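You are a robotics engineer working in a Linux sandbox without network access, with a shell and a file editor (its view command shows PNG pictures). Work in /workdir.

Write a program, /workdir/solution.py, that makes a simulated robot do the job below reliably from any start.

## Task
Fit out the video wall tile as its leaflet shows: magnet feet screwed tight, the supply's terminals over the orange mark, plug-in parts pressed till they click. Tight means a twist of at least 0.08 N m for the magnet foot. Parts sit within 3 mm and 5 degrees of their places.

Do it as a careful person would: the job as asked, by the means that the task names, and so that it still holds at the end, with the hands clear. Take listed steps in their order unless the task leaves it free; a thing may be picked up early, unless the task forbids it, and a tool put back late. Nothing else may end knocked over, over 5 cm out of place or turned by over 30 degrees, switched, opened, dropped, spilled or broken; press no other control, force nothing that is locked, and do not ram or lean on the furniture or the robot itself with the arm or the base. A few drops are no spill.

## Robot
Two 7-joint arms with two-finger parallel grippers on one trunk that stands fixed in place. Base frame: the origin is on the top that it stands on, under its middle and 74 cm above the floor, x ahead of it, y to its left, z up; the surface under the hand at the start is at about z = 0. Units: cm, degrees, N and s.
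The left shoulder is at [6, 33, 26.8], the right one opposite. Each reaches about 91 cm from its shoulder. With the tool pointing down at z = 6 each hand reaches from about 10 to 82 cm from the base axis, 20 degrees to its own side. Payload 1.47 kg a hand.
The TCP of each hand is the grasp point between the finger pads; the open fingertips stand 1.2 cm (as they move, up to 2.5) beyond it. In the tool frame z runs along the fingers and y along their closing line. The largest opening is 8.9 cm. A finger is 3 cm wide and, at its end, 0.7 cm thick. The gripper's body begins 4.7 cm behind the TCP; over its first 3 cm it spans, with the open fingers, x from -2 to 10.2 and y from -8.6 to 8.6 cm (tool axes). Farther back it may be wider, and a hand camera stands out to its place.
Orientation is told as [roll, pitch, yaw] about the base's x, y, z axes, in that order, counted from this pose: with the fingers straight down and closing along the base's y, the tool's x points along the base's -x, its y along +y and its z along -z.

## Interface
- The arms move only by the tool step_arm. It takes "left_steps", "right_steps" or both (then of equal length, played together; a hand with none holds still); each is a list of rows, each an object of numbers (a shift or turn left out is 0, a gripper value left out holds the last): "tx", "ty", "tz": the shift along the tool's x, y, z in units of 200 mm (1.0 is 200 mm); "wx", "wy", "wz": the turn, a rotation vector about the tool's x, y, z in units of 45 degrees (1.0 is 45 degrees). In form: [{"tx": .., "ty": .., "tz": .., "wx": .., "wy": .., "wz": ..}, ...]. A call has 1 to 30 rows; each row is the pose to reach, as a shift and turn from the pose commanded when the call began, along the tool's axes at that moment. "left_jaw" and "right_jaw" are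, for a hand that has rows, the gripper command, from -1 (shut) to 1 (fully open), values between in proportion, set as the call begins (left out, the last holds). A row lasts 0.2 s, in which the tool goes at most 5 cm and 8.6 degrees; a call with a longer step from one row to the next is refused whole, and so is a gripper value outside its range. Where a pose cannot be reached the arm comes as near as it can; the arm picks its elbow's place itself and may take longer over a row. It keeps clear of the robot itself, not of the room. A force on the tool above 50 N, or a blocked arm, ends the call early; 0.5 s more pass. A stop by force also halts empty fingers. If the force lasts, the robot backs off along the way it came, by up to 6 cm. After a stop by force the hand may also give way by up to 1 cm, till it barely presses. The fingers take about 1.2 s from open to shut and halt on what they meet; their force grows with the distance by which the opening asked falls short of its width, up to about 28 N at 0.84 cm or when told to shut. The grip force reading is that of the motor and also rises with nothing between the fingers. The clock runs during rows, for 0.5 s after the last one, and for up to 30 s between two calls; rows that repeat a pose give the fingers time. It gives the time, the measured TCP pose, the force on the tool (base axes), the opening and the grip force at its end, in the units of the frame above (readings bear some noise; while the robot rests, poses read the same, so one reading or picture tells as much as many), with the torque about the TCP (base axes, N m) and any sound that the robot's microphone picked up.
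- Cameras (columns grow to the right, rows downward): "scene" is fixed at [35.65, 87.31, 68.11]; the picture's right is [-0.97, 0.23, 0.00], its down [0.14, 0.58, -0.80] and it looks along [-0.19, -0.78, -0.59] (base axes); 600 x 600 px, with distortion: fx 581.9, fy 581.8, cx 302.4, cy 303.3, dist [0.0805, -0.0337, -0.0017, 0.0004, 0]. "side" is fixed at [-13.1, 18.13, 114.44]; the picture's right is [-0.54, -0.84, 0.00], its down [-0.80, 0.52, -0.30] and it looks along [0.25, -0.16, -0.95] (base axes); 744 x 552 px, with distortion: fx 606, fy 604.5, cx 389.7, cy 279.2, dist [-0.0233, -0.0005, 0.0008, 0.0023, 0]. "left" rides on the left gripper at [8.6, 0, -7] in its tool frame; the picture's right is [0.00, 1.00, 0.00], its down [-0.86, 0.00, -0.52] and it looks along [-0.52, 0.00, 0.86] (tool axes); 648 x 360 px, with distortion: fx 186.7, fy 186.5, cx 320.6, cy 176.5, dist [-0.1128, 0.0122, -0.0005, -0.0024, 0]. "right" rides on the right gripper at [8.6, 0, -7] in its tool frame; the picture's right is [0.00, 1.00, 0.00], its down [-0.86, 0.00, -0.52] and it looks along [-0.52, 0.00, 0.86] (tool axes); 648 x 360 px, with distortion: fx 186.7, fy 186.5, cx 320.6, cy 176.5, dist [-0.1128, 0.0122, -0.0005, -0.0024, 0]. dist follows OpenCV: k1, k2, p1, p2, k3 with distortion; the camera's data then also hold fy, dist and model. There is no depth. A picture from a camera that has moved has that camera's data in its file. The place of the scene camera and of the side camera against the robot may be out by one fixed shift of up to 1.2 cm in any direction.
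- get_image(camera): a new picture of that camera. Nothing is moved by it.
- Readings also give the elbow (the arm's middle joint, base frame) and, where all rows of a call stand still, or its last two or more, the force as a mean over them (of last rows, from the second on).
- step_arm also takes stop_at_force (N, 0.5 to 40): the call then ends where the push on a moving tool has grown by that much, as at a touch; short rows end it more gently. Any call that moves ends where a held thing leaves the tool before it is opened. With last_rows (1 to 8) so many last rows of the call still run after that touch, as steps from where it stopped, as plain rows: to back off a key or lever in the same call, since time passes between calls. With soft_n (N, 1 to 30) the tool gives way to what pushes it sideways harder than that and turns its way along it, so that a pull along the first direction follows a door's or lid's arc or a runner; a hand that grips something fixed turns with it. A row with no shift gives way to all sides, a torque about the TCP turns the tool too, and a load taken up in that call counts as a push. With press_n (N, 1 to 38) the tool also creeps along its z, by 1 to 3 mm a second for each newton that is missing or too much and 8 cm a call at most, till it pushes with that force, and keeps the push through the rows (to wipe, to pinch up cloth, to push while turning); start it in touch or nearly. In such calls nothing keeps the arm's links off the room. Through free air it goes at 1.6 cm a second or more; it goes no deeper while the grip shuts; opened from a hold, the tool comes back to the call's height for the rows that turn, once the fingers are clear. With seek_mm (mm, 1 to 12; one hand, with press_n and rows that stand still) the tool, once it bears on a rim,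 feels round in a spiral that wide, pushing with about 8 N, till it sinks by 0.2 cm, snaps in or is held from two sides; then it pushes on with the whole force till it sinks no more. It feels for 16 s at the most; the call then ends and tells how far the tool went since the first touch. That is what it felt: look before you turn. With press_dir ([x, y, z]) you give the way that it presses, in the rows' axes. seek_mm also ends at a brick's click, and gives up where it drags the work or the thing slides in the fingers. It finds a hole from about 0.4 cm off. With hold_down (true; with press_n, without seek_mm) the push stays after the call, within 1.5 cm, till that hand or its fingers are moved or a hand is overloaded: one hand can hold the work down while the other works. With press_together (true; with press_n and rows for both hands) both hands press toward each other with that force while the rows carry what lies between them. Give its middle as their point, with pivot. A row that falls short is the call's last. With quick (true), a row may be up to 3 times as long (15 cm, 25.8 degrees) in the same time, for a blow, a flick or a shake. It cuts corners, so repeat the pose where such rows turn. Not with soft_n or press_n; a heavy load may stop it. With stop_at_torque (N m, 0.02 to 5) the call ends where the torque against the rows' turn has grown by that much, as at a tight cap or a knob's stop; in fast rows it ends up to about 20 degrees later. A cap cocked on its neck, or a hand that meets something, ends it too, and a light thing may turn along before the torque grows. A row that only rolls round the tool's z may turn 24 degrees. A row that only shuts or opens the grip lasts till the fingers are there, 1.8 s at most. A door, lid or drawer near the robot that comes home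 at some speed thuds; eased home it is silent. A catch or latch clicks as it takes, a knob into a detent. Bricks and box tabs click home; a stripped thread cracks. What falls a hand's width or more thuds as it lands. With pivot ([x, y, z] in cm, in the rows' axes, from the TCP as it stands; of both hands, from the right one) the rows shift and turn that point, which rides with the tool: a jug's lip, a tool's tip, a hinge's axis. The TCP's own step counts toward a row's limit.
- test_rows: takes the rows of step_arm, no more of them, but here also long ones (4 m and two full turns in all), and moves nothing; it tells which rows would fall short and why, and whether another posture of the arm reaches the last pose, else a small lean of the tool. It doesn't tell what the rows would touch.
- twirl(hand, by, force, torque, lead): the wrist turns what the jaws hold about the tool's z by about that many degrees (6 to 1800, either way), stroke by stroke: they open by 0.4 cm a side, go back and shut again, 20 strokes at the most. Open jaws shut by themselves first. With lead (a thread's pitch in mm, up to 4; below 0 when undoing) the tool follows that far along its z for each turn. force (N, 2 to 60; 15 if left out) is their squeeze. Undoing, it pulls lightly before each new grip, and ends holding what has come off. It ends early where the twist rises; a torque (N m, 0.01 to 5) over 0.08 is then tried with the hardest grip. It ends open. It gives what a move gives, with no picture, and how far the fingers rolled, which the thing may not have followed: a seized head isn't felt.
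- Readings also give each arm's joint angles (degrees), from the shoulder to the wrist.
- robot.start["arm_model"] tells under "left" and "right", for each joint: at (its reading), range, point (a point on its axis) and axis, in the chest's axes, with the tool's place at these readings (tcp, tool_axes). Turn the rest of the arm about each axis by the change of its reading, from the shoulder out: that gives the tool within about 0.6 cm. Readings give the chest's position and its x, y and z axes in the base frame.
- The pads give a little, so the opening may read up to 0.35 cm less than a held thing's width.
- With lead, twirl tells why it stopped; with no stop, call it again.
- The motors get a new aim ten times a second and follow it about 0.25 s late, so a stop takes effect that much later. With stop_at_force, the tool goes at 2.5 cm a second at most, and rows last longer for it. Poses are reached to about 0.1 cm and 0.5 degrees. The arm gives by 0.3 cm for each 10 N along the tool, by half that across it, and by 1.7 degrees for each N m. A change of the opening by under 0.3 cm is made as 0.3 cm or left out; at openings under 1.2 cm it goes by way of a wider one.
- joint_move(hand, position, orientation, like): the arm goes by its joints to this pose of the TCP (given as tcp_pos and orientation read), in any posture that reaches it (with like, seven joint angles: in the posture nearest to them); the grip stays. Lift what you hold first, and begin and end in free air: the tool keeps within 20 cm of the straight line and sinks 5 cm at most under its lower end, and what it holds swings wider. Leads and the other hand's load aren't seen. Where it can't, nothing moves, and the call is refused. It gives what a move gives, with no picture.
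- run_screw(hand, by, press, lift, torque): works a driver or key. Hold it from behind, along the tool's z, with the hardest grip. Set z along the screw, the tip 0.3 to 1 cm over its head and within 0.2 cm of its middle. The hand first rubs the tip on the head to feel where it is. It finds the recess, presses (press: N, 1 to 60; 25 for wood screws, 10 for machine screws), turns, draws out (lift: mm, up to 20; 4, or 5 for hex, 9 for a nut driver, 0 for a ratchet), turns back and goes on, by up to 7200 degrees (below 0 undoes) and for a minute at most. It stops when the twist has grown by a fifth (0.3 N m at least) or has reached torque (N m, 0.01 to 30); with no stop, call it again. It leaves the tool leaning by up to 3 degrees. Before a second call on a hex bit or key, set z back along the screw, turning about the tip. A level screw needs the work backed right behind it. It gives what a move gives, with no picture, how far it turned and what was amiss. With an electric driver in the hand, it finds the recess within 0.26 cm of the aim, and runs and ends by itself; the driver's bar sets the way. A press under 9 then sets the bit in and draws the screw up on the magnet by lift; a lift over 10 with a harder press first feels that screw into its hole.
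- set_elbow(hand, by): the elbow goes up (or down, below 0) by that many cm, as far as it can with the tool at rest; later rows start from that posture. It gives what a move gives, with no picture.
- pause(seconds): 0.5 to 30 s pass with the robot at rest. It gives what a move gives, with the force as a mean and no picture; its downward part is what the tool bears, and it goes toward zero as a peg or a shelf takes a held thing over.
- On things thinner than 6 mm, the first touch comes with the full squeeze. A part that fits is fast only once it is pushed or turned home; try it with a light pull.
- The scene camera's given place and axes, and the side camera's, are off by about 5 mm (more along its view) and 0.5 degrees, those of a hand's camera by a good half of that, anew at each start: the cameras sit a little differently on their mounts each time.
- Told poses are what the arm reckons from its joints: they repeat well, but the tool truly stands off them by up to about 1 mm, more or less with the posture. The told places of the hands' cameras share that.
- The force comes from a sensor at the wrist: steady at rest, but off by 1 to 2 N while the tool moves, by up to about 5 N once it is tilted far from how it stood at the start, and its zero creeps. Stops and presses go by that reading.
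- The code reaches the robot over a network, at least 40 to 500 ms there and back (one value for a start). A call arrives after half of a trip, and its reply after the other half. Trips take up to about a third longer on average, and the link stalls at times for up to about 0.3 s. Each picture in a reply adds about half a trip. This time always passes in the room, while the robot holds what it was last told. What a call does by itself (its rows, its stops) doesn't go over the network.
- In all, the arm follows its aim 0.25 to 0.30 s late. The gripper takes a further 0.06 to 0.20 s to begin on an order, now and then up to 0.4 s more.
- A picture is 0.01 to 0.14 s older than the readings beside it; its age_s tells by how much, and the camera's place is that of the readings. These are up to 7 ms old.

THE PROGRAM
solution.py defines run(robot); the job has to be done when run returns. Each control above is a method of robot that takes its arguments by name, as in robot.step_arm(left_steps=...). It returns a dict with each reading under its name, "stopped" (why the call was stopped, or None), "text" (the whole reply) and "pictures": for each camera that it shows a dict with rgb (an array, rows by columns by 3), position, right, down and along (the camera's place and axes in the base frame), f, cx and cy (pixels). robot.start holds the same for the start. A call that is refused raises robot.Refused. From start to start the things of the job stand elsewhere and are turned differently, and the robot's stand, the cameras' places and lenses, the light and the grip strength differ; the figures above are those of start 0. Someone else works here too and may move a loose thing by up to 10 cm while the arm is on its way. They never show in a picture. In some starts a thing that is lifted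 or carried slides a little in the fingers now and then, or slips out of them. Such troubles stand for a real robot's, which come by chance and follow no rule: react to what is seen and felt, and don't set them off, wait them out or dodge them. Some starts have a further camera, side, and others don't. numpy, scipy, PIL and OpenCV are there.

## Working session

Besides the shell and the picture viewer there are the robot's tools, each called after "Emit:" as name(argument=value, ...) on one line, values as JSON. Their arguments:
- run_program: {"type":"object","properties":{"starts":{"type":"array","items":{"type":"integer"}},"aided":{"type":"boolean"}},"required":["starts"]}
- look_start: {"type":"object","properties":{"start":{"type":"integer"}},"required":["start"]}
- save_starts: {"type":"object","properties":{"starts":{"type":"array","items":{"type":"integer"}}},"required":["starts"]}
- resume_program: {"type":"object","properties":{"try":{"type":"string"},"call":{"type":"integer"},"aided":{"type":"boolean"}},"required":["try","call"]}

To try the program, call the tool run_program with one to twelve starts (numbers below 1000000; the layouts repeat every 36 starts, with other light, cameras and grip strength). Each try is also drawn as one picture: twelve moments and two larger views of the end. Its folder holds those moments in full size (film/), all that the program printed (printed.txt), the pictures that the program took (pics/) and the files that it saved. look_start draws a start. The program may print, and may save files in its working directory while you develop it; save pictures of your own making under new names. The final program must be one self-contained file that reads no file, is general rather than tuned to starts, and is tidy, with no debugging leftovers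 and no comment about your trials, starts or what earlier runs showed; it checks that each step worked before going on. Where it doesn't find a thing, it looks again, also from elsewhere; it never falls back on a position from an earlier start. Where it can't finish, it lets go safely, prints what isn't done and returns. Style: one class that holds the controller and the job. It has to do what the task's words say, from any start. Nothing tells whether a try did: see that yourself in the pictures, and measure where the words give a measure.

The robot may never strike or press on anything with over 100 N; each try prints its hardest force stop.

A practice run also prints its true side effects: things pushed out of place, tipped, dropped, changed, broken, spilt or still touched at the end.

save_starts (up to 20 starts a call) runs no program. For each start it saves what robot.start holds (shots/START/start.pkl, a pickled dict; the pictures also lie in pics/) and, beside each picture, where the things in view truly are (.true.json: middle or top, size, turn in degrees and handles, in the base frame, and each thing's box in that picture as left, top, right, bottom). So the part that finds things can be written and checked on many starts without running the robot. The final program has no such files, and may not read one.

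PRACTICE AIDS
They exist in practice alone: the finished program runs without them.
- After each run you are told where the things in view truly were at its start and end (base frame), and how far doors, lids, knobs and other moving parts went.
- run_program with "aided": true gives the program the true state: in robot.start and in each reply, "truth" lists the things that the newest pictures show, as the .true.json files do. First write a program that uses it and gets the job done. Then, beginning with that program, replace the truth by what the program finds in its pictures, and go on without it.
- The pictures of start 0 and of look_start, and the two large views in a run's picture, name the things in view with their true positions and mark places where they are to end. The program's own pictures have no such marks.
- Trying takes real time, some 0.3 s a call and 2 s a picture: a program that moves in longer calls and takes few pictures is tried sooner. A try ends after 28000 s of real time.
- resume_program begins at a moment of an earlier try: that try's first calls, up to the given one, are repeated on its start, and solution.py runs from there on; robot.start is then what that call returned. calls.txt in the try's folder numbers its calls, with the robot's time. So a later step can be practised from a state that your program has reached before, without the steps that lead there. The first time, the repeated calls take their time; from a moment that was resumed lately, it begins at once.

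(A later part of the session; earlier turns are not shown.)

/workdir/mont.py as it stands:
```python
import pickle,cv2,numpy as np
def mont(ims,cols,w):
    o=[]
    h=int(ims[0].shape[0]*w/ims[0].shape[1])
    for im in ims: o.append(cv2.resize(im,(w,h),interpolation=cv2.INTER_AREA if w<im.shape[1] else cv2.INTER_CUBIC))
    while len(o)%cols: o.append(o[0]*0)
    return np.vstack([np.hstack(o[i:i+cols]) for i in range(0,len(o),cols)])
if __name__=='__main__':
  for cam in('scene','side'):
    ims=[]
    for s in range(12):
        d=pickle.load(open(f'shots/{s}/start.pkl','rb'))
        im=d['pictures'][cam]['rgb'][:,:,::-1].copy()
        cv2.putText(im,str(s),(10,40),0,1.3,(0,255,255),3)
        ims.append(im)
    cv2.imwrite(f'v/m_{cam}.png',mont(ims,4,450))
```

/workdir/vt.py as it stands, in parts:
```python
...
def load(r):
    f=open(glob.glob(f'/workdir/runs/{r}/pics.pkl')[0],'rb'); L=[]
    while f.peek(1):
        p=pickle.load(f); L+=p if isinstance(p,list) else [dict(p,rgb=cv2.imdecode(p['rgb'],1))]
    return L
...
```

```bash
cd /workdir; cat t77.py; cat st.py; cat dev.py | head -120; cat job.py job2.py; cat cn.py; ls runs/084_start221/pics | head; ls runs/084_start221/pics | tail -3
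```

```text
import pickle,sys,numpy as np,cv2
from core import *
run,s=sys.argv[1:3]; pt=np.array(eval(sys.argv[3]),float); ts=[float(x) for x in sys.argv[4:]]
f=open(f'runs/{run}_start{s}/pics.pkl','rb'); P=[]
while f.peek(1): P.append(pickle.load(f))
out=[]
for t in ts:
    p=min(P,key=lambda p:abs(p['rd']['time']-t)); im=cv2.imdecode(p['rgb'],1)[...,::-1]
    d=pt-p['position']; c=np.array([d@p['right'],d@p['down'],d@p['along']])
    u=cv2.projectPoints(c[None],np.zeros(3),np.zeros(3),np.array([[p['f'],0,p['cx']],[0,p['fy'],p['cy']],[0,0,1]]),np.array(p['dist']))[0][0,0]
    x,y=int(np.clip(u[0]-50,0,548)),int(np.clip(u[1]-50,0,260)); out.append(cv2.resize(im[y:y+100,x:x+100],None,fx=4,fy=4,interpolation=cv2.INTER_CUBIC)); print(p['rd']['time'],p['tag'],np.round(d,0))
cv2.imwrite('v/a.png',np.hstack(out))
from vt import *
from fake import Fake
import io
REG=[o for k,n in zip(PARTS+HOLDERS,[128, 160, 94, 104, 168, 66, 66, 128, 94, 190, 0, 0]) for o in [k,k.body,*k.rests,*k.fallen,*[r.body for r in k.rests+k.fallen],*k.seats,*[None]*n]]
def state(run,start,t):
    k=TileFitter(Fake(start%36)); L=pickle.load(open(f'/workdir/runs/{run}_start{start}/states.pkl','rb')); t,tag,b=min(L,key=lambda e:abs(e[0]-t))
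    U=pickle.Unpickler(io.BytesIO(b)); U.persistent_load=lambda i:REG[i-1]; d=U.load(); d.pop('cameras'); vars(k).update(d); k.note=print; return k
import pickle,io,time as _time
REG=[o for k,n in zip(PARTS+HOLDERS,[128, 160, 94, 104, 168, 66, 66, 128, 94, 190, 0, 0]) for o in [k,k.body,*k.rests,*k.fallen,*[r.body for r in k.rests+k.fallen],*k.seats,*[None]*n]]
IDS={id(o):i+1 for i,o in enumerate(REG) if o is not None}
np.set_printoptions(precision=2,suppress=True,linewidth=170)
class Dev(TileFitter):
    def __init__(s,robot):
        s.pics=[]; s.np=0; super().__init__(robot)
    def snap(s,cam,tag=''):
        r=s.robot.get_image(camera=cam); p=r['pictures'][cam]
        s.dump_pics(); s.np+=1; s.pics.append(dict(p,tag=tag,cam=cam,truth=r.get('truth'),rd={k:v for k,v in s.state.items() if k not in('pictures','truth')}))
        return p
    tag=''
    def log(s,*w):
        with open('log.txt','a') as f: print(f"[{s.state['time']:.0f}]",*w,file=f)
    def note(s,*w):
        s.log(*[np.round(x,2) if isinstance(x,(float,np.floating,tuple)) else x for x in w])
    def take_picture(s,h):
        import sys
        f=sys._getframe(2); tag=f.f_code.co_name
        if tag in('look_at',): tag=f.f_back.f_code.co_name
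        s.call('pause',seconds=.5); p=s.snap(h,tag)
        s.pics[-1].update(mount=s.cameras[h].mount,gain=s.cameras[h].gain,tile=s.tile,leaflet=s.leaflet,held={a:(b.kind.name,b.in_hand) for a,b in s.held.items() if b},fitted=[(t.kind.name,t.place) for t in s.fitted],holders=[(t.kind.name,t.place) for t in s.holders])
        s.log('pic',s.np-1,tag,h[0])
        for a,b in s.held.items():
            T=[t for t in s.pics[-1]['truth'] or [] if b and t['name']==b.kind.name]
            if T:
                E=s.tool(a)@b.in_hand; c=carry(E,b.body.middle); t=min(T,key=lambda t:np.linalg.norm(t['centre']-c))
                s.note('TRUE',a,(t['centre']-c)@s.tool(a)[:3,:3],'tilt',t['tilt'],np.degrees(np.arccos(min(1,E[2,2]))))
        return p['rgb']
    verbose=False
    def call(s,name,**a):
        try: r=super().call(name,**a)
        except Setback:
            s.log('  LOST in',name,[s.tool(h)[:3,3] for h in HANDS],s.state['stopped'],s.state.get('heard')); raise
        extra={k:v for k,v in r.items() if not k.startswith(('left_','right_','chest','stop')) and 'joints allow' not in k and 'head pan' not in k and k not in('time','text','pictures','truth')}
        if r['stopped'] and 'as was asked' not in r['stopped'] and name!='twirl' or s.verbose or set(extra)-{'fingers rolled','strokes'} and extra.get('heard')!='snap':
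            h=a.get('hand') or ('left' if 'left_steps' in a else 'right')
            s.log('  >',name,h[0],*[f'{k}={v}' for k,v in a.items() if not k.endswith('steps') and k not in('hand','like','position','orientation')],'tcp',s.tool(h)[:3,3],'F',s.force(h),'mean',r.get(h+'_mean force'),'M',np.array(r[h+'_moment']),'w',s.width(h),'|',(r['stopped'] or '').split('; the commanded')[0].replace('the force on the tool ',''),extra or '')
        return r
    states=[]
    def keep(s,tag):
        f=io.BytesIO(); P=pickle.Pickler(f); P.persistent_id=lambda o:IDS.get(id(o))
        for t in s.loose+s.fitted+s.holders+[b for b in s.held.values() if b]: t.view=None
        P.dump({k:getattr(s,k) for k in('slipped_at','searches','tile','leaflet','holders','loose','fitted','held','upset','phantoms','misses','failed','setbacks')}|{'cameras':{h:Record(**{**vars(c),'frames':[c.frames[0][:1,:1]]*8 if c.frames else [],'table':[]}) for h,c in s.cameras.items()}})
        s.states.append((s.state['time'],tag,f.getvalue()))
    def restore(s,run,at=None):
        L=pickle.load(open(f'/workdir/runs/{run}/states.pkl','rb')); t,tag,b=min(L,key=lambda e:abs(e[0]-(at or s.state['time'])))
        U=pickle.Unpickler(io.BytesIO(b)); U.persistent_load=lambda i:REG[i-1]; C=s.cameras; vars(s).update(U.load()); [setattr(s.cameras[h],'optics',C[h].optics) for h in HANDS]; s.log('restored',t,tag)
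    def advance(s,made):
        s.keep('advance'); s.log('--',made.name); return super().advance(made)
    def install(s,h):
        s.keep('install'); return super().install(h)
    def dump(s):
        pickle.dump(s.states,open('states.pkl','wb')); s.dump_pics()
    def dump_pics(s):
        with open('pics.pkl','ab') as f:
            for p in s.pics: pickle.dump(dict(p,rgb=cv2.imencode('.png',p['rgb'])[1]),f)
        s.pics=[]
    def goto(s,h,T,margin=0):
        q,ok=s.postures(h,T)
        c=s.clearance(h,q,s.obstacles())[0]
        if not ok[0] or c<margin: raise RuntimeError(('skip',h,T[:3,3],ok,c,q))
        r=s.travel(h,q[0],T)
        if not r: raise RuntimeError(('travel failed',h,T[:3,3]))
        return r
def down(x,y,z,yaw=0,pitch=0): return pose((x,y,z),rot('z',yaw)@rot('y',pitch)@DOWN)
def run(robot):
    s=Dev(robot)
    try: s.run()
    except Exception:
        import traceback; s.log(traceback.format_exc()); print('EXC')
    finally:
        s.dump(); print('fitted',len(s.fitted),'t',s.state['time'])
CASES=[('079_start186',1027,0)]
def run(robot):
    s=Dev(robot); name,t,i=min(CASES,key=lambda c:abs(c[1]-s.state['time'])); s.restore(name,t); made=PARTS[i]; n=len(s.fitted)
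    s.failed={h:[] for h in HANDS}; s.misses=[]
    try:
        for h in HANDS:
            if s.held[h]:
                try: s.install(h)
                except Setback as e: s.log('setback',e)
        if len(s.fitted)==n: s.persist(s.advance,made,lambda _:len(s.fitted)>n,20)
    except Exception:
        import traceback; s.log(traceback.format_exc()); print('EXC')
    s.dump()
import sys,pickle,re
run,s,t=sys.argv[1:4]
L=pickle.load(open(f'runs/{run}_start{s}/states.pkl','rb')); t0,tag,_=min(L,key=lambda e:abs(e[0]-float(t)))
C=open(f'runs/{run}_start{s}/calls.txt').read().splitlines()
rows=[(l,float(m.group(1))) for l in C for m in [re.search(r'(\d+\.?\d*) s\b',l)] if m]
i=min(range(len(rows)),key=lambda i:(abs(rows[i][1]-t0),-i)); print(t0,tag); [print('  ',r[0][:110]) for r in rows[i-1:i+2]]
000_left.json
000_left.png
000_right.json
000_right.png
000_scene.json
000_scene.png
000_side.json
000_side.png
001_right.json
001_right.png
993_right.png
996_right.json
996_right.png
```

```bash
cd /workdir; sed -n 1690,2140p solution.py
```

```text
        part = self.held[hand]
        # A foot is not stood on its thin stud alone, but aslant on stud and rim.
        aslant = part.kind.joint == "screwed" and part.rest.pose[2, 2] > 0.5
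        if aslant:
            part.rest, first = part.kind.fallen[1], ()
            self.upset.append(part.kind.name)
        for place in itertools.chain(first, self.free_places(part)):
            place = pose(0.3 * aslant * Z) @ place
            for way in self.ways_down(hand, place)[:1]:
                self.reach(way, place)
                self.glide(hand, pose((0, 0, 2)) @ place @ way.pose)
                self.glide(hand, pose((0, 0, -0.6)) @ place @ way.pose, 0.15, stop_at_force=3)
                return self.let_go(hand, self.tool(hand) @ inv(way.pose), way.opening)
        raise Setback("there is no room to put it down")

    def shove(self, part):
        """Pushes or drags a part that cannot be taken to where it has more room."""
        options = self.shoves(part)
        if not options:
            raise Setback("the fingers have no room to take it or to push it")
        # A round part may just roll under a drag, so every other try at one spot is a push if there is room for one.
        tries = sum(np.linalg.norm(tool[:3, 3] - middle(part)) < 5 for tool in self.misses)
        best = min(options, key=lambda option: option.cost + 20 * (tries % 2) * (option.way.grasp.use == "drag"))
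        way, shift, hand, start = best.way, best.shift, best.way.hand, best.place @ best.way.pose
        self.set_jaws(hand, 0)
        self.reach(way, best.place)
        self.failed[hand].append(way.joints)
        self.misses.append(start)
        self.upset.append(part.kind.name)
        self.phantoms.append((part.kind, middle(part)))
        self.glide(hand, start @ pose((0, 0, -3)))
        dragging = way.grasp.use == "drag"
        if -0.6 < self.touch(hand, start, 1.4, -0.8 * dragging)[2] < 0.35:
            left_behind = Record(**{**vars(part), "like": part.score - 0.03 * self.setbacks, "traced": True})
            part.like, part.traced, self.sounds, self.loose = 2, True, "", self.loose + [left_behind]
            if dragging:
                self.push(hand, 4, self.tool(hand)[2, 3] - 0.3)
            elif self.state["stopped"]:
                self.nudge(hand, 0.15 * Z)
            start = self.tool(hand)
            self.glide(hand, pose(shift) @ start, 0.3, stop_at_force=8)
            part.place = pose((self.tool(hand) - start)[:3, 3] * (1, 1, 0)) @ part.place
            self.glide(hand, pose((0, 0, 0.4) - 0.3 * unit(shift)) @ self.tool(hand))
        else:
            part.like, part.traced = 0.4 * part.score, False
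        self.glide(hand, self.tool(hand) @ HOVER, 1.5)

    def hand_over(self, giver, fit):
        """Passes a part to the other hand, which takes it by its top."""
        part, taker = self.held[giver], OTHER[giver]
        self.set_jaws(taker, fit.grasp.width + PLAY[0])
        for option in self.meeting(giver, fit):
            take = option.give @ option.take
            if (self.go(giver, option.giving, option.give) and self.travel(taker, option.taking, take @ STAND_OFF[0])
                    and self.can_glide(taker, take @ STAND_OFF[1], take)):
                break
        else:
            raise Setback("the hands cannot meet")
        views = [self.see(taker)]
        self.glide(taker, take @ STAND_OFF[1])
        views.append(self.see(taker))
        expected = self.tool(giver) @ part.in_hand
        # The joints tell its place better than the pictures do, unless it has slid between the fingers.
        kept, slid = (align(part.kind.body, expected, views, (slack, 0.02, slack, 0, turn, 0), self.tool(giver)[:3, :3],
                            (8, 5, 3, 2, 1.5))[0] for slack, turn in ((0.03, 0.3), (0.3, 5)))
        distance, angle = gap(slid @ pose(part.kind.body.middle), expected @ pose(part.kind.body.middle))
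        part.place = slid if distance > 0.5 or angle > 9 else kept
        taken = Record(**{**vars(part), "rest": part.kind.rests[0], "body": part.kind.body})
        self.grasp(taker, taken, fit.grasp, inv(option.take) @ part.in_hand)
        self.held[giver] = None
        self.set_jaws(giver, part.width + PLAY[1])
        self.glide(giver, self.tool(giver) @ pose((0, 0, -9)), 1.5)

    # ------------------------------------------------------------------ fitting

    def nudge(self, hand, shift):
        """Shifts the pose that a hand is told to keep; under load the hand itself goes less far."""
        step = np.array(shift) @ self.tool(hand)[:3, :3] / 20
        return self.call("step_arm", **{hand + "_steps": [dict(zip(("tx", "ty", "tz"), map(float, step)))]})

    def touch(self, hand, goal, high, low):
        """Feels downward from one height over a tool pose to another; gives where from that pose the tool stopped."""
        under = goal[2, 3] + high - self.tool(hand)[2, 3]
        if under > 0:
            self.nudge(hand, (0, 0, under + 0.2))
        self.glide(hand, pose((0, 0, high + 0.15)) @ goal, 1, **({"stop_at_force": 8} if under < -1 else {}))
        if not self.state["stopped"]:
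            self.glide(hand, pose((0, 0, high)) @ goal, 1)
            self.unloaded = self.force(hand)
            self.glide(hand, pose((0, 0, low)) @ goal, 0.1, stop_at_force=3)
        return self.tool(hand)[:3, 3] - goal[:3, 3]

    def push(self, hand, most, lowest=0.0, firm=0.8):
        """Pushes down ever harder till something clicks or the tool is down at a height.

        The tool gives way to the sides, and is drawn back to where it began the more the firmer it is to be.
        """
        start = self.tool(hand)[:3, 3]
        for _ in range(int(most / 1.5)):
            felt, place = self.force(hand) - self.unloaded, self.tool(hand)[:3, 3]
            if self.clicked() or felt[2] > most - 1 or place[2] < lowest:
                break
            aside = 0.022 * felt + firm * (start - place)
            if self.nudge(hand, (*aside[:2], -np.clip(0.03 * (most - felt[2]), 0.05, 0.2)))["stopped"]:
                break

    def clicked(self):
        return "snap" in self.sounds

    def ease_off(self, hand):
        self.nudge(hand, (self.force(hand) - self.unloaded) * (0.015, 0.015, 0.035))

    def sight(self, hand, seat):
        """Measures the held part and its socket in one picture.

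        Gives the tool's pose with the part on its seat, and the line of sight, along which the picture tells little.
        """
        part, view = self.held[hand], self.see(hand)
        held = view.tool @ part.in_hand
        ray = unit(carry(held, part.body.middle) - view.camera[:3, 3])
        across = axes(np.cross(view.tool[:3, 1], ray), ray)
        (place, level_fit), (turned, turned_fit) = (
            align(part.body, held, [view], (0.15, 0.02, 0, 0, turn, 0), across, (6, 4, 3, 2, 1.5)) for turn in (0, 4))
        if gap(turned, held)[1] > 11 + self.setbacks and turned_fit > level_fit:
            part.in_hand, part.centred = inv(view.tool) @ turned, False
            raise Setback("it has turned in the fingers")
        part.in_hand = inv(view.tool) @ place
        view.screens += [(thing.body, thing.place) for thing in self.fitted] + [(part.body, place)]
        tile = align(TILE, self.tile, [view], (0.15, 0.15, 0.05, 0.1, 0.1, 0.3))[0]
        socket = around(TILE, seat[:3, 3], part.body.radius + 1.8)
        tile = align(socket, tile, [view], (0.1, 0.1, 0, 0, 0, 0), reaches=(3, 2, 1.5))[0]
        spot = pose((tile @ seat)[:3, 3], (self.tile @ seat)[:3, :3])
        return min(spot @ part.kind.turns @ inv(part.in_hand), key=lambda tool: gap(tool, view.tool)[1]), ray

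    def enter(self, hand, seat, seated, ray):
        """Touches the socket's rim to learn how low the part hangs, then probes till it sinks in or the socket yields."""
        made = self.held[hand].kind
        lowest = -np.clip(made.rim, 0.6, 0.8)
        lower = self.touch(hand, seated @ pose((0, 0.45, 0)), made.rim + 0.9, made.rim + lowest - 0.1)[2] - made.rim
        if not (lowest < lower < 0.6 or self.clicked()):
            if lower > 0 and len(self.free_seats(made)) > 1:
                self.loose += [thing for thing in self.in_seats(made) if thing.seat is seat]
            raise Setback("it does not meet its socket")
        seated = pose(lower * ray / ray[2]) @ seated
        spots = np.array(list(itertools.product(np.arange(-20, 21) / 50, np.arange(-12, 13) / 50, [0])))
        chances = np.exp(-np.linalg.norm(spots / (0.12, 0.07, 1), axis=1))
        spots = spots @ axes(np.cross(seated[:3, 1], Z), Z).T
        level, depth = made.rim, 0.15 if made.joint == "screwed" else 0.3
        for _ in range(14):
            if self.clicked():
                return self.tool(hand)
            aim = spots[chances.argmax()]
            touched = self.touch(hand, pose(aim) @ seated, made.rim + 0.3, -0.1)[2]
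            if touched > made.rim + 0.35 and not self.clicked():
                raise Setback("it has slid in the fingers")
            if made.joint != "screwed" and touched > level - depth:
                self.push(hand, 11, firm=0)
            reached = self.tool(hand)[:3, 3] - seated[:3, 3]
            if reached[2] < level - depth or touched - reached[2] > 0.1:
                return pose(reached * (1, 1, 0)) @ seated
            # Each push may slide the part a little way up between the fingers.
            level = min(level, reached[2] + 0.12)
            self.ease_off(hand)
            for tried, width in ((reached, 0.08), (aim, 0.03)):
                chances *= 1 - 0.97 * np.exp(-(np.linalg.norm((spots - tried)[:, :2], axis=1) / width) ** 4)
        raise Setback("it does not go into its socket")

    def screw(self, hand):
        """Turns a foot till it is tight; tells whether it is, and whether it went in all the way in this go."""
        part, self.held[hand], start, turned = self.held[hand], None, self.tool(hand), 0
        flipped, elbow = abs(self.joints(hand)[4]) > 90, self.state[hand + "_elbow"][2]
        while True:
            reply = self.call("twirl", hand=hand, by=330 if flipped else 750, force=15, torque=0.12, lead=0.7)
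            rolled, reason = reply.get("fingers rolled", 0), reply["stopped"] or ""
            turned += rolled
            if reason and "no room" not in reason or rolled < 30 or turned > 3500:
                break
            if flipped:
                # The strokes raise the elbow till the wrist has no room left.
                self.call("set_elbow", hand=hand, by=elbow - self.state[hand + "_elbow"][2])
            self.glide(hand, pose(start[:3, 3] - (0, 0, 0.07 * min(turned / 360, 6)), self.tool(hand)[:3, :3]), 0.2)
        self.held[hand], part.tight = part, "twist" in reason
        return part.tight and turned > 1500

    def drive(self, hand, seat, seated, opening):
        """Screws or pushes a part into the socket that it has entered and lets go; tells whether it is surely fast."""
        part = self.held[hand]
        if part.kind.joint == "screwed":
            fast = part.centred and self.screw(hand)
        else:
            self.push(hand, 38 if part.kind.joint == "plugged" else 24, seated[2, 3] - 0.15)
            fast = self.clicked()
            self.ease_off(hand)
        part.closing = self.tool(hand)[:3, 1]
        self.let_go(hand, self.tile @ seat, opening)
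        return fast

    def press_home(self, part):
        """Feels with the shut fingertips how far a part stands above its seat, and presses on it if it does.

        Gives the height that is left: 0 once the part is home, None if it is not in its socket.
        """
        top, height = 9 - cast(part.body, (0, 0, 9), np.array([(0, 0, 8)]))[1][0], None
        for may_press in (part.kind.joint != "screwed", True, False):
            way = min(self.approaches(part, part.place, grasps("press", 0, (0, 0, top - 0.15))), default=None,
                      key=lambda way: way.cost + max(85 - way.joints[3], 0) / 10
                      + 4 * self.failures_near(way.hand, way.joints)
                      + np.abs(way.joints - self.joints(way.hand)).max() / 60)
            if way is None:
                break
            hand, home = way.hand, part.place @ way.pose
            self.set_jaws(hand, 0)
            self.reach(way, part.place)
            height = self.touch(hand, home, part.kind.rim + 0.6, -0.4)[2]
            proud = 0.17 < height < part.kind.rim + 0.3
            if proud and may_press:
                self.push(hand, 46 if part.kind.joint == "plugged" else 25, home[2, 3] - 0.3)
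                self.ease_off(hand)
            self.glide(hand, home @ HOVER, 1.5)
            if abs(height) <= 0.17 or self.clicked():
                return 0
            if not (proud and may_press):
                return height if proud else None
            self.failed[hand].append(way.joints)
        return height

    def secure(self, part, seat, seen=False):
        """Brings home a part that stands in a seat: by its top, or with a fresh grip across the last, which rights it.

        If neither helps, the part is taken out again. seen: a picture has just shown it in its seat.
        """
        for last in (False, False, True):
            height = self.press_home(part)
            if height == 0 and part.kind.joint == "plugged" and not (seen or self.clicked()):
                self.upset.append(part.kind.name)
                raise Setback("it is down, but no click was heard")
            if height == 0 and getattr(part, "tight", part.kind.joint != "screwed"):
                return
            self.upset.append(part.kind.name)
            ways = self.approaches(part, part.place, [grasp for grasp in part.kind.grasps if grasp.use == "fit"])
            if height is None or not ways:
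                raise Setback("it is not in its seat")
            way = min(ways, key=lambda way: way.cost
                      + 8 * abs((part.place @ way.pose)[:3, 1] @ getattr(part, "closing", Z)))
            self.set_jaws(way.hand, way.opening)
            self.reach(way, part.place)
            seated, part.place = part.place @ way.pose, pose((0, 0, height)) @ part.place
            self.grasp(way.hand, part, way.grasp, inv(way.pose))
            if last:
                self.lift(way.hand)
                raise Setback("it does not go home")
            if self.drive(way.hand, seat, seated, way.opening):
                return

    def insert(self, hand):
        """Brings a held part into the mouth of a socket.

        Gives the seat, the tool's pose with the part on it, and an opening that there is room for.
        """
        made, there = self.held[hand].kind, blocks_of(thing for thing in self.loose if thing.like > 0.6)
        options = [(way.cost + 20 * (box_distances(carry(self.tile @ seat, made.body.middle), there) < 0.3), seat, way)
                   for seat in self.free_seats(made) for way in self.ways_down(hand, self.tile @ seat)]
        if not options:
            raise Setback("it cannot be fitted as it is held")
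        _, seat, way = min(options, key=lambda option: option[0])
        self.reach(way, self.tile @ seat)
        self.failed[hand].append(way.joints)
        self.glide(hand, pose((0, 0, 3.5)) @ self.tile @ seat @ way.pose)
        self.sounds = ""
        seated = self.enter(hand, seat, *self.sight(hand, seat))
        self.failed[hand].pop()
        return seat, seated, way.opening

    def install(self, hand):
        """Sets a held part into a seat and makes sure that it is fast there. A well-held foot is tried several times."""
        part = self.held[hand]
        for again in (part.kind.joint == "screwed",) * 3 + (False,):
            try:
                seat, seated, opening = self.insert(hand)
                break
            except Setback as setback:
                if not (again and self.held[hand] and part.centred):
                    raise
                self.log(f"{part.kind.name}: {setback}")
                self.back_off(hand)
        if not self.drive(hand, seat, seated, opening):
            self.secure(part, seat)
        self.tick_off(part, seat)

    # ------------------------------------------------------------------ the job

    def free_seats(self, made):
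        return [seat for seat in made.seats if all(thing.seat is not seat for thing in self.fitted)]

    def tick_off(self, part, seat):
        part.seat, self.setbacks, self.searches, self.failed = seat, 0, 0, {hand: [] for hand in HANDS}
        self.fitted, self.misses = self.fitted + [part], []
        self.loose = [thing for thing in self.loose if thing is not part and self.free_seats(thing.kind)]
        self.log(part.kind.name, "fitted")

    def move_aside(self, thing):
        """Lays a part down on the open table."""
        part = self.examine(thing)
        plan = self.plan(part, aside=True)
        if plan is None:
            raise Setback(f"the {part.kind.name} cannot be moved aside")
        self.take(part, plan.way, True)
        self.put_down(plan.way.hand, [plan.relay])

    def free_tight_spot(self, made):
        """Moves a part that would be hard to get at once the earlier ones stand on the tile; tells if there was one."""
        earlier = itertools.takewhile(lambda other: other is not made, PARTS)
        besides = [Record(body=other.body, place=self.tile @ seat) for other in earlier for seat in other.seats]
        for thing in self.loose:
            if thing.kind is made and np.abs(carry(inv(self.tile), middle(thing))).max() < 26:
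                now, later = (min((way.cost for way in self.approaches(thing, thing.place, made.grasps, HANDS, more)),
                                  default=99) for more in ([], besides))
                if later > now + 3:
                    self.move_aside(thing)
                    return True
        return False

    def make_room(self, part):
        """Leaves a part that cannot be taken till last, moves a neighbour away, or else pushes it into the open."""
        near = [thing for thing in self.others(part) if thing.kind.joint != "screwed"
                and box_distances(carry(part.place, part.body.points), blocks_of([thing])).min() < 3]
        if self.setbacks < len(self.free_seats(part.kind)) - 1 and self.on_bench(middle(part)[None])[0]:
            part.like = 0.52
        elif near and self.setbacks % 3 < 2:
            self.move_aside(near[self.setbacks % len(near)])
        else:
            self.shove(part)
        raise Setback("the fingers had no room to take it")

    def look_for(self, made):
        """Searches the table for a part: by what has changed, and every other time afresh from new places."""
        near, self.slipped_at = self.slipped_at, None
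        self.searches = self.searches + 1 if near is None else 1
        self.upset.append(made.name)
        if self.searches % 2:
            self.trace(made, self.tile[:3, 3] if near is None else near)
        else:
            self.survey(SPOTS + self.random.uniform(-7, 7, (len(SPOTS), 2)), made)
        raise Setback("it had to be searched for")

    def advance(self, made):
        """Fits a part of a kind to one of its free seats, or else does what has to come first."""
        found = [thing for thing in self.loose if thing.kind is made and thing.like > 0]
        if self.slipped_at is not None or not found or self.setbacks % 6 == 5:
            return self.look_for(made)
        part = self.examine(max(found, key=lambda thing: thing.like))
        for seat, turn in itertools.product(self.free_seats(made), made.turns):
            distance, angle = gap(part.place, self.tile @ seat @ turn)
            if distance < 0.9 and angle < 15:
                part.place, self.sounds = self.tile @ seat, ""
                self.secure(part, seat, seen=True)
                return self.tick_off(part, seat)
        plan, rest = self.plan(part), part.rest
        if plan is None or self.setbacks % 6 == 4 and plan.way.cost > 6:
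            return self.make_room(part)
        self.take(part, plan.way, plan.relay is not None)
        if plan.relay is not None:
            return self.put_down(plan.way.hand, [plan.relay])
        if plan.fit.hand != plan.way.hand:
            self.hand_over(plan.way.hand, plan.fit)
            if made.body.radius > 3.5 and any(rest is fallen for fallen in made.fallen):
                return self.put_down(plan.fit.hand)
        self.install(plan.fit.hand)

    def back_off(self, hand):
        """Draws a hand back from what it is near."""
        back = self.tool(hand) @ pose((0, 0, -5))
        now, then = self.clearance(hand, np.vstack([self.joints(hand), self.inverse(hand, back, [self.joints(hand)])[0]]),
                                   self.obstacles())
        if self.held[hand] and back[2, 2] < -0.65 and now < 1.5:
            self.lift(hand)
        elif now < min(1.5, then):
            self.glide(hand, back, 0.5, stop_at_force=12)
        self.sidestep(hand)

    def sidestep(self, hand):
        """Moves a hand level and away from the robot, where it is so near that its travels may be refused."""
        shifts = [np.zeros(3)] + [rot("z", yaw) @ (4 * X) for yaw in range(0, 360, 30)]
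        tools = np.array([pose(shift) @ self.tool(hand) for shift in shifts])
        joints, reached = self.inverse(hand, tools, [self.joints(hand)] * len(tools))
        own = self.robot_clearance(hand, joints)
        room = self.room_clearance(hand, joints,
                                   self.obstacles(0, 3.6) + blocks_of(self.holders + self.fitted + self.loose))
        gain = np.where(reached & (room > min(room[0], 1) - 0.1), own - own[0], 0)
        if own[0] < 4 and gain.max() > 1:
            self.glide(hand, tools[gain.argmax()], 0.5, stop_at_force=8)

    def recover(self):
        """Frees the hands, and lays down what they hold."""
        for hand in sorted(HANDS, key=lambda hand: bool(self.held[hand])):
            self.back_off(hand)
        for hand in HANDS:
            if self.held[hand]:
                self.put_down(hand)

    def persist(self, step, made, done, tries):
        """Repeats a step for a kind of part till it is done, and begins anew after each setback."""
        self.setbacks = 0
        for _ in range(2 * tries * len(made.seats)):
            try:
                self.recover()
                if done(step(made)):
                    return True
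            except (Setback, self.robot.Refused) as setback:
                self.log(f"{made.name}: {setback}")
                self.setbacks += 1
            if self.setbacks >= tries:
                break
        return False

    def withdraw(self):
        """Leaves the hands empty and clear of the work."""
        for _ in range(3):
            try:
                self.recover()
                break
            except (Setback, self.robot.Refused) as setback:
                self.log(setback)
        for hand in HANDS:
            if self.held[hand]:
                self.glide(hand, pose((0, 0, -14)) @ self.tool(hand), 0.5, stop_at_force=4)
                self.let_go(hand, self.tool(hand), self.width(hand) + PLAY[0])
            self.go(hand, self.homes[hand][0])

    def run(self):
        try:
            self.find_tile()
            self.survey(SPOTS)
            self.calibrate_both()
            for made in PARTS:
                self.persist(self.free_tight_spot, made, lambda moved: not moved, 4)
            for made in PARTS:
                if not any(self.persist(self.advance, made, lambda _: not self.free_seats(made), 30) for _ in range(2)):
                    raise Setback(f"gave up on the {made.name}")
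        except (Setback, self.robot.Refused) as setback:
            self.log(setback)
        self.withdraw()
        missing = [f"{made.name} ({len(self.free_seats(made))})" for made in PARTS if self.free_seats(made)]
        self.log("not fitted: " + ", ".join(missing) if missing else "the tile is fitted out")


def run(robot):
    TileFitter(robot).run()
```

```bash
cd /workdir; export OMP_NUM_THREADS=1 OPENBLAS_NUM_THREADS=1; cat runs/084_start221/pics/996_right.json | head -c 900; echo; cat > t90.py <<'E'
import sys,json,glob,re,numpy as np,cv2
run=sys.argv[1]; pt=np.array(eval(sys.argv[2]),float); t0,t1=float(sys.argv[3]),float(sys.argv[4])
T={int(l.split()[0]):float(l.split()[1]) for l in open(f'runs/{run}/calls.txt') if l[0].isdigit()}
out=[]
for f in sorted(glob.glob(f'runs/{run}/pics/*.json'),key=lambda f:int(f.split('/')[-1].split('_')[0])):
    n=int(f.split('/')[-1].split('_')[0])
    if n not in T or not t0<=T[n]<=t1: continue
    p=json.load(open(f)); d=pt-p['position']; c=np.array([d@p['right'],d@p['down'],d@p['along']])
    if c[2]<1 or abs(c[0]/c[2])>1.6 or not -0.9<c[1]/c[2]<0.7 or np.linalg.norm(d)>float(sys.argv[5]): continue
    u=cv2.projectPoints(c[None],np.zeros(3),np.zeros(3),np.array([[p['f'],0,p['cx']],[0,p['fy'],p['cy']],[0,0,1]]),np.array(p['dist']))[0][0,0]
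    im=cv2.imread(f[:-4]+'png'); x,y=int(np.clip(u[0]-40,0,568)),int(np.clip(u[1]-40,0,280))
    o=cv2.resize(im[y:y+80,x:x+80],None,fx=3,fy=3,interpolation=cv2.INTER_CUBIC); cv2.putText(o,f'{T[n]:.0f} {n} d{np.linalg.norm(d):.0f}',(3,14),0,.5,(0,0,255),1); out.append(o)
print(len(out)); out=out[:24]
while len(out)%6: out.append(out[0]*0)
cv2.imwrite('v/a.png',np.vstack([np.hstack(out[i:i+6]) for i in range(0,len(out),6)]))
E
python3 t90.py 084_start221 "(45.5,-24,4.1)" 650 1700 38
```

```text
{"position": [32.84, 7.57, 14.17], "right": [-0.8637, -0.5041, 0.0003], "down": [-0.258, 0.4424, 0.8589], "along": [-0.4331, 0.7417, -0.5121], "f": 186.7, "cx": 320.6, "cy": 176.5, "fy": 186.5, "dist": [-0.1128, 0.0122, -0.0005, -0.0024, 0], "model": "radial", "age_s": 0.048}
31
```

View /workdir/v/a.png

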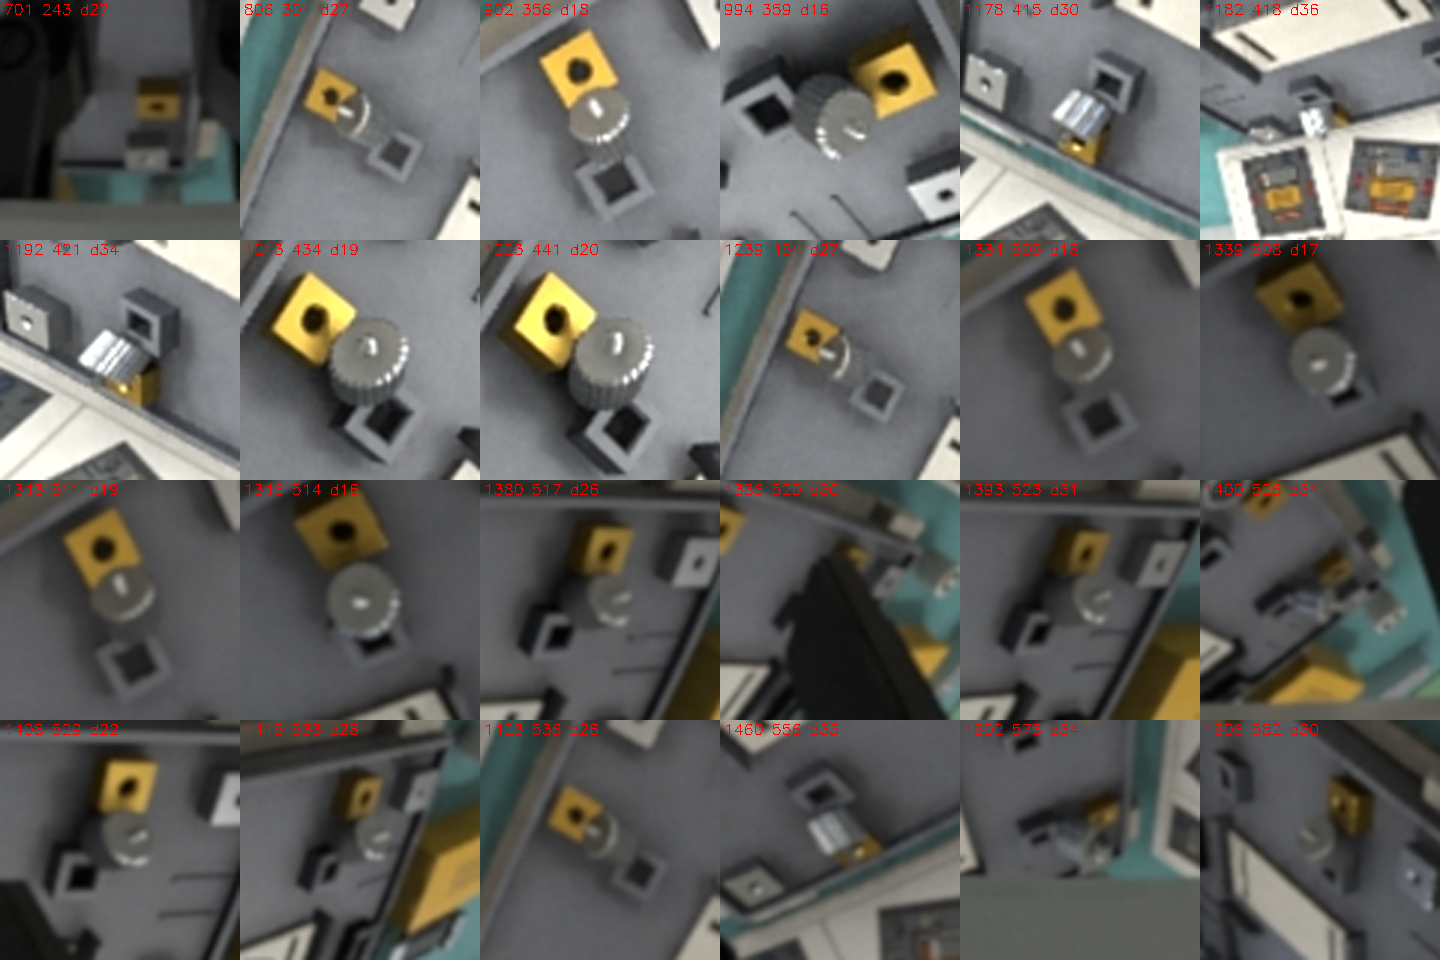

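```bash
cd /workdir; awk '$2>700 && $2<860' runs/084_start221/calls.txt | grep get_image | tr '\n' ';'; echo; awk '$2>1290 && $2<1440' runs/084_start221/calls.txt | tr '\n' ';'; echo; cat vt.py | head -60; cat fake.py | head -40; cat core.py | head -20
```

```text
262 738.0 s get_image;266 742.7 s get_image;272 754.5 s get_image;276 759.0 s get_image;283 772.0 s get_image;292 794.1 s get_image;296 799.6 s get_image;300 804.1 s get_image;306 814.3 s get_image;312 824.4 s get_image;315 829.9 s get_image;318 837.1 s get_image;322 845.0 s get_image;325 850.4 s get_image;
479 1294.2 s joint_move;480 1295.4 s pause;481 1295.5 s get_image;482 1300.8 s joint_move;483 1302.0 s pause;484 1302.1 s get_image;485 1307.1 s joint_move;486 1308.3 s pause;487 1308.5 s get_image;488 1310.7 s joint_move;489 1312.0 s pause;490 1312.1 s get_image;491 1314.9 s joint_move;492 1316.1 s pause;493 1316.2 s get_image;494 1318.8 s joint_move;495 1320.0 s pause;496 1320.2 s get_image;497 1322.5 s joint_move;498 1324.3 s joint_move;499 1326.6 s joint_move;500 1327.8 s pause;501 1327.9 s get_image;502 1331.1 s joint_move;503 1332.3 s pause;504 1332.5 s get_image;505 1334.5 s joint_move;506 1335.6 s pause;507 1335.8 s get_image;508 1339.2 s joint_move;509 1340.4 s pause;510 1340.5 s get_image;511 1342.7 s joint_move;512 1343.8 s pause;513 1344.0 s get_image;514 1346.1 s joint_move;515 1347.3 s pause;516 1347.5 s get_image;517 1379.7 s joint_move;518 1380.9 s pause;519 1381.0 s get_image;520 1385.6 s joint_move;521 1386.8 s pause;522 1387.0 s get_image;523 1392.8 s joint_move;524 1394.0 s pause;525 1394.1 s get_image;526 1400.3 s joint_move;527 1401.5 s pause;528 1401.7 s get_image;529 1408.0 s joint_move;530 1409.8 s joint_move;531 1410.9 s pause;532 1411.1 s get_image;533 1415.4 s joint_move;534 1416.5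 s pause;535 1416.7 s get_image;536 1423.0 s joint_move;537 1424.5 s joint_move;538 1425.6 s pause;539 1425.8 s get_image;540 1430.9 s joint_move;541 1432.0 s pause;542 1432.2 s get_image;543 1437.5 s joint_move;544 1439.5 s joint_move;
"""dev helpers for vision tests"""
import pickle,sys,glob,time,os
os.system('cd /workdir && python3 -c "import glob;open(\'core.py\',\'w\').write(\'\'.join(open(f).read() for f in sorted(glob.glob(\'src/*.py\'))))"')
from core import *
import core
from mont import mont
np.set_printoptions(precision=2,suppress=True,linewidth=170)
NOM=pose((8.65,0,-7.1),axes((0,1,0),(-.5175,0,.8557)))
def toolof(rd,h): return pose(rd[h+'_tcp_pos'],Rotation.from_euler('xyz',rd[h+'_orientation'],degrees=True).as_matrix()@DOWN)
def mkview(p,mount=NOM,gain=1.,rd=None,h=None):
    rd=rd or p['rd']; h=h or p['cam']; T=toolof(rd,h)
    rgb=cv2.GaussianBlur(np.float32(p['rgb']),(0,0),.5)*np.float32(gain)
    return Record(rgb=p['rgb'],tones=tone(rgb),camera=T@mount,tool=T,hand=h,width=rd[h+'_width'],focal=np.array([p['f'],p['fy']]),centre=np.array([p['cx'],p['cy']]),lens=p['dist'],size=np.array([648,360]),screens=[(gripper_shape(rd[h+'_width']),T)],balls=np.zeros((0,4)))
def overlay(view,body,place,n=400,reach=2,half=None,edges=True,at=None):
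    uv=project(view,carry(place,body.corners)); c=(uv.min(0)+uv.max(0))/2 if at is None else np.array(at); half=half or (uv.max(0)-uv.min(0)).max()/2+6
    k=n/(2*half); M=np.array([[-k,0,n/2+k*c[0]],[0,-k,n/2+k*c[1]]])
    im=cv2.warpAffine(view.rgb[:,:,::-1],M,(n,n),flags=cv2.INTER_CUBIC); im=((im/255)**.75*290).clip(0,255).astype(np.uint8)
    e=find_edges(view,body,place,reach) if edges else None
    if e:
        px=project(view,carry(place,e.points)); q=px+e.across*e.offset[:,None]
        for a,b,t in zip(px@M[:,:2].T+M[:,2],q@M[:,:2].T+M[:,2],e.trust):
            cv2.circle(im,tuple(np.int32(a*16)),20,(255,0,255),-1,cv2.LINE_AA,4)
            if t>.3: cv2.line(im,tuple(np.int32(a*16)),tuple(np.int32(b*16)),(0,255,0),1,cv2.LINE_AA,4)
    return im
def load(r):
    f=open(glob.glob(f'/workdir/runs/{r}/pics.pkl')[0],'rb'); L=[]
    while f.peek(1):
        p=pickle.load(f); L+=p if isinstance(p,list) else [dict(p,rgb=cv2.imdecode(p['rgb'],1))]
    return L
def label(im,t): cv2.putText(im,str(t),(3,14),0,.45,(0,255,255),1,cv2.LINE_AA); return im
def vec(T): return np.r_[T[:3,3],Rotation.from_matrix(T[:3,:3]).as_rotvec(degrees=True)]
from scipy.optimize import least_squares
from scipy.spatial import cKDTree
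def bundle(build,x0,sig,obs,reaches=(3,2,1.5,1.5),names=None):
    """build(x)->dict of bodies ; obs(x)->list of (bodykey, place, view). Gauss-Newton on x with prior sig"""
    x=np.array(x0,float); sig=np.array(sig,float)
    for reach in reaches:
        B=build(x); O=obs(x); E=[]
        for k,T,v in O:
            e=find_edges(v,B[k],T,reach)
            if e:
                key=np.c_[B[k].points,B[k].owners]; e.idx=cKDTree(key).query(np.c_[e.points,e.owners])[1]
            E.append(e)
        def res(x,B2=None):
            B2=B2 or build(x)
            if any(len(B2[k].points)!=len(B[k].points) for k in B): return None
            return np.concatenate([(project(v,carry(T,B2[k].points[e.idx]))*e.across).sum(1)-e.goal for (k,T,v),e in zip(obs(x),E) if e])
        r=res(x); J=[]
        for i in range(len(x)):
            for h in(1e-3,-1e-3):
                d=np.zeros(len(x));d[i]=h; r2=res(x+d)
                if r2 is not None: J.append((r2-r)/h); break
            else: J.append(0*r)
        J=np.array(J).T; w0=np.concatenate([e.trust*e.length for e in E if e])
        for sp in(.6*reach,.4*reach,.3*reach,.3*reach,.3*reach):
            W=J.T*w0/(1+(r/sp)**2); d=-np.linalg.solve(W@J+np.diag(1/sig**2),W@r+(x-x0)/sig**2); x=x+d; r=r+J@d
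    print('median res',np.median(abs(r[w0>0])).round(3),'support',np.average(abs(r)<1,weights=w0).round(2))
    return x
def revw(v,mount): return Record(**{**vars(v),'camera':v.tool@mount})
def tw(x): return twist(np.r_[x[:3],np.radians(x[3:6])])
"""kinematic stand-in for the robot, to test planning offline"""
import pickle,copy,numpy as np
from core import *
class Fake:
    class Refused(Exception): pass
    def __init__(s,n):
        s.start=pickle.load(open(f'/workdir/shots/{n}/start.pkl','rb')); s.st=dict(s.start); s.k=TileFitter(s); s.n=0
    def setq(s,h,q):
        T=s.k.forward(h,q)[0]; s.st=dict(s.st); s.st[h+'_joint angles']=list(q); s.st[h+'_tcp_pos']=list(T[:3,3]); s.st[h+'_orientation']=list(Rotation.from_matrix(T[:3,:3]@DOWN).as_euler('xyz',degrees=True)); s.st['stopped']=None; s.st['time']+=2; return s.st
    def joint_move(s,hand,position,orientation,like): s.n+=1; return s.setq(hand,s.k.inverse(hand,pose(position,Rotation.from_euler('xyz',orientation,degrees=True).as_matrix()@DOWN),[like])[0][0])
    def pause(s,seconds): return s.st
    def get_image(s,camera): return dict(pictures=s.start['pictures'])
"""Fits out the video wall tile in the order of its leaflet.

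Units are cm, degrees and N. Poses are 4 x 4 matrices in the robot's base frame.
"""
import itertools
from types import SimpleNamespace as Record

import cv2
import numpy as np
from scipy import ndimage
from scipy.sparse import csgraph
from scipy.spatial.transform import Rotation

HANDS = ("right", "left")
OTHER = {"left": "right", "right": "left"}
OPEN = 8.88
DOWN = np.diag([-1.0, 1.0, -1.0])
# How much wider than a part the jaws open, as far as there is room.
PLAY = (1.5, 0.9, 0.36)
```

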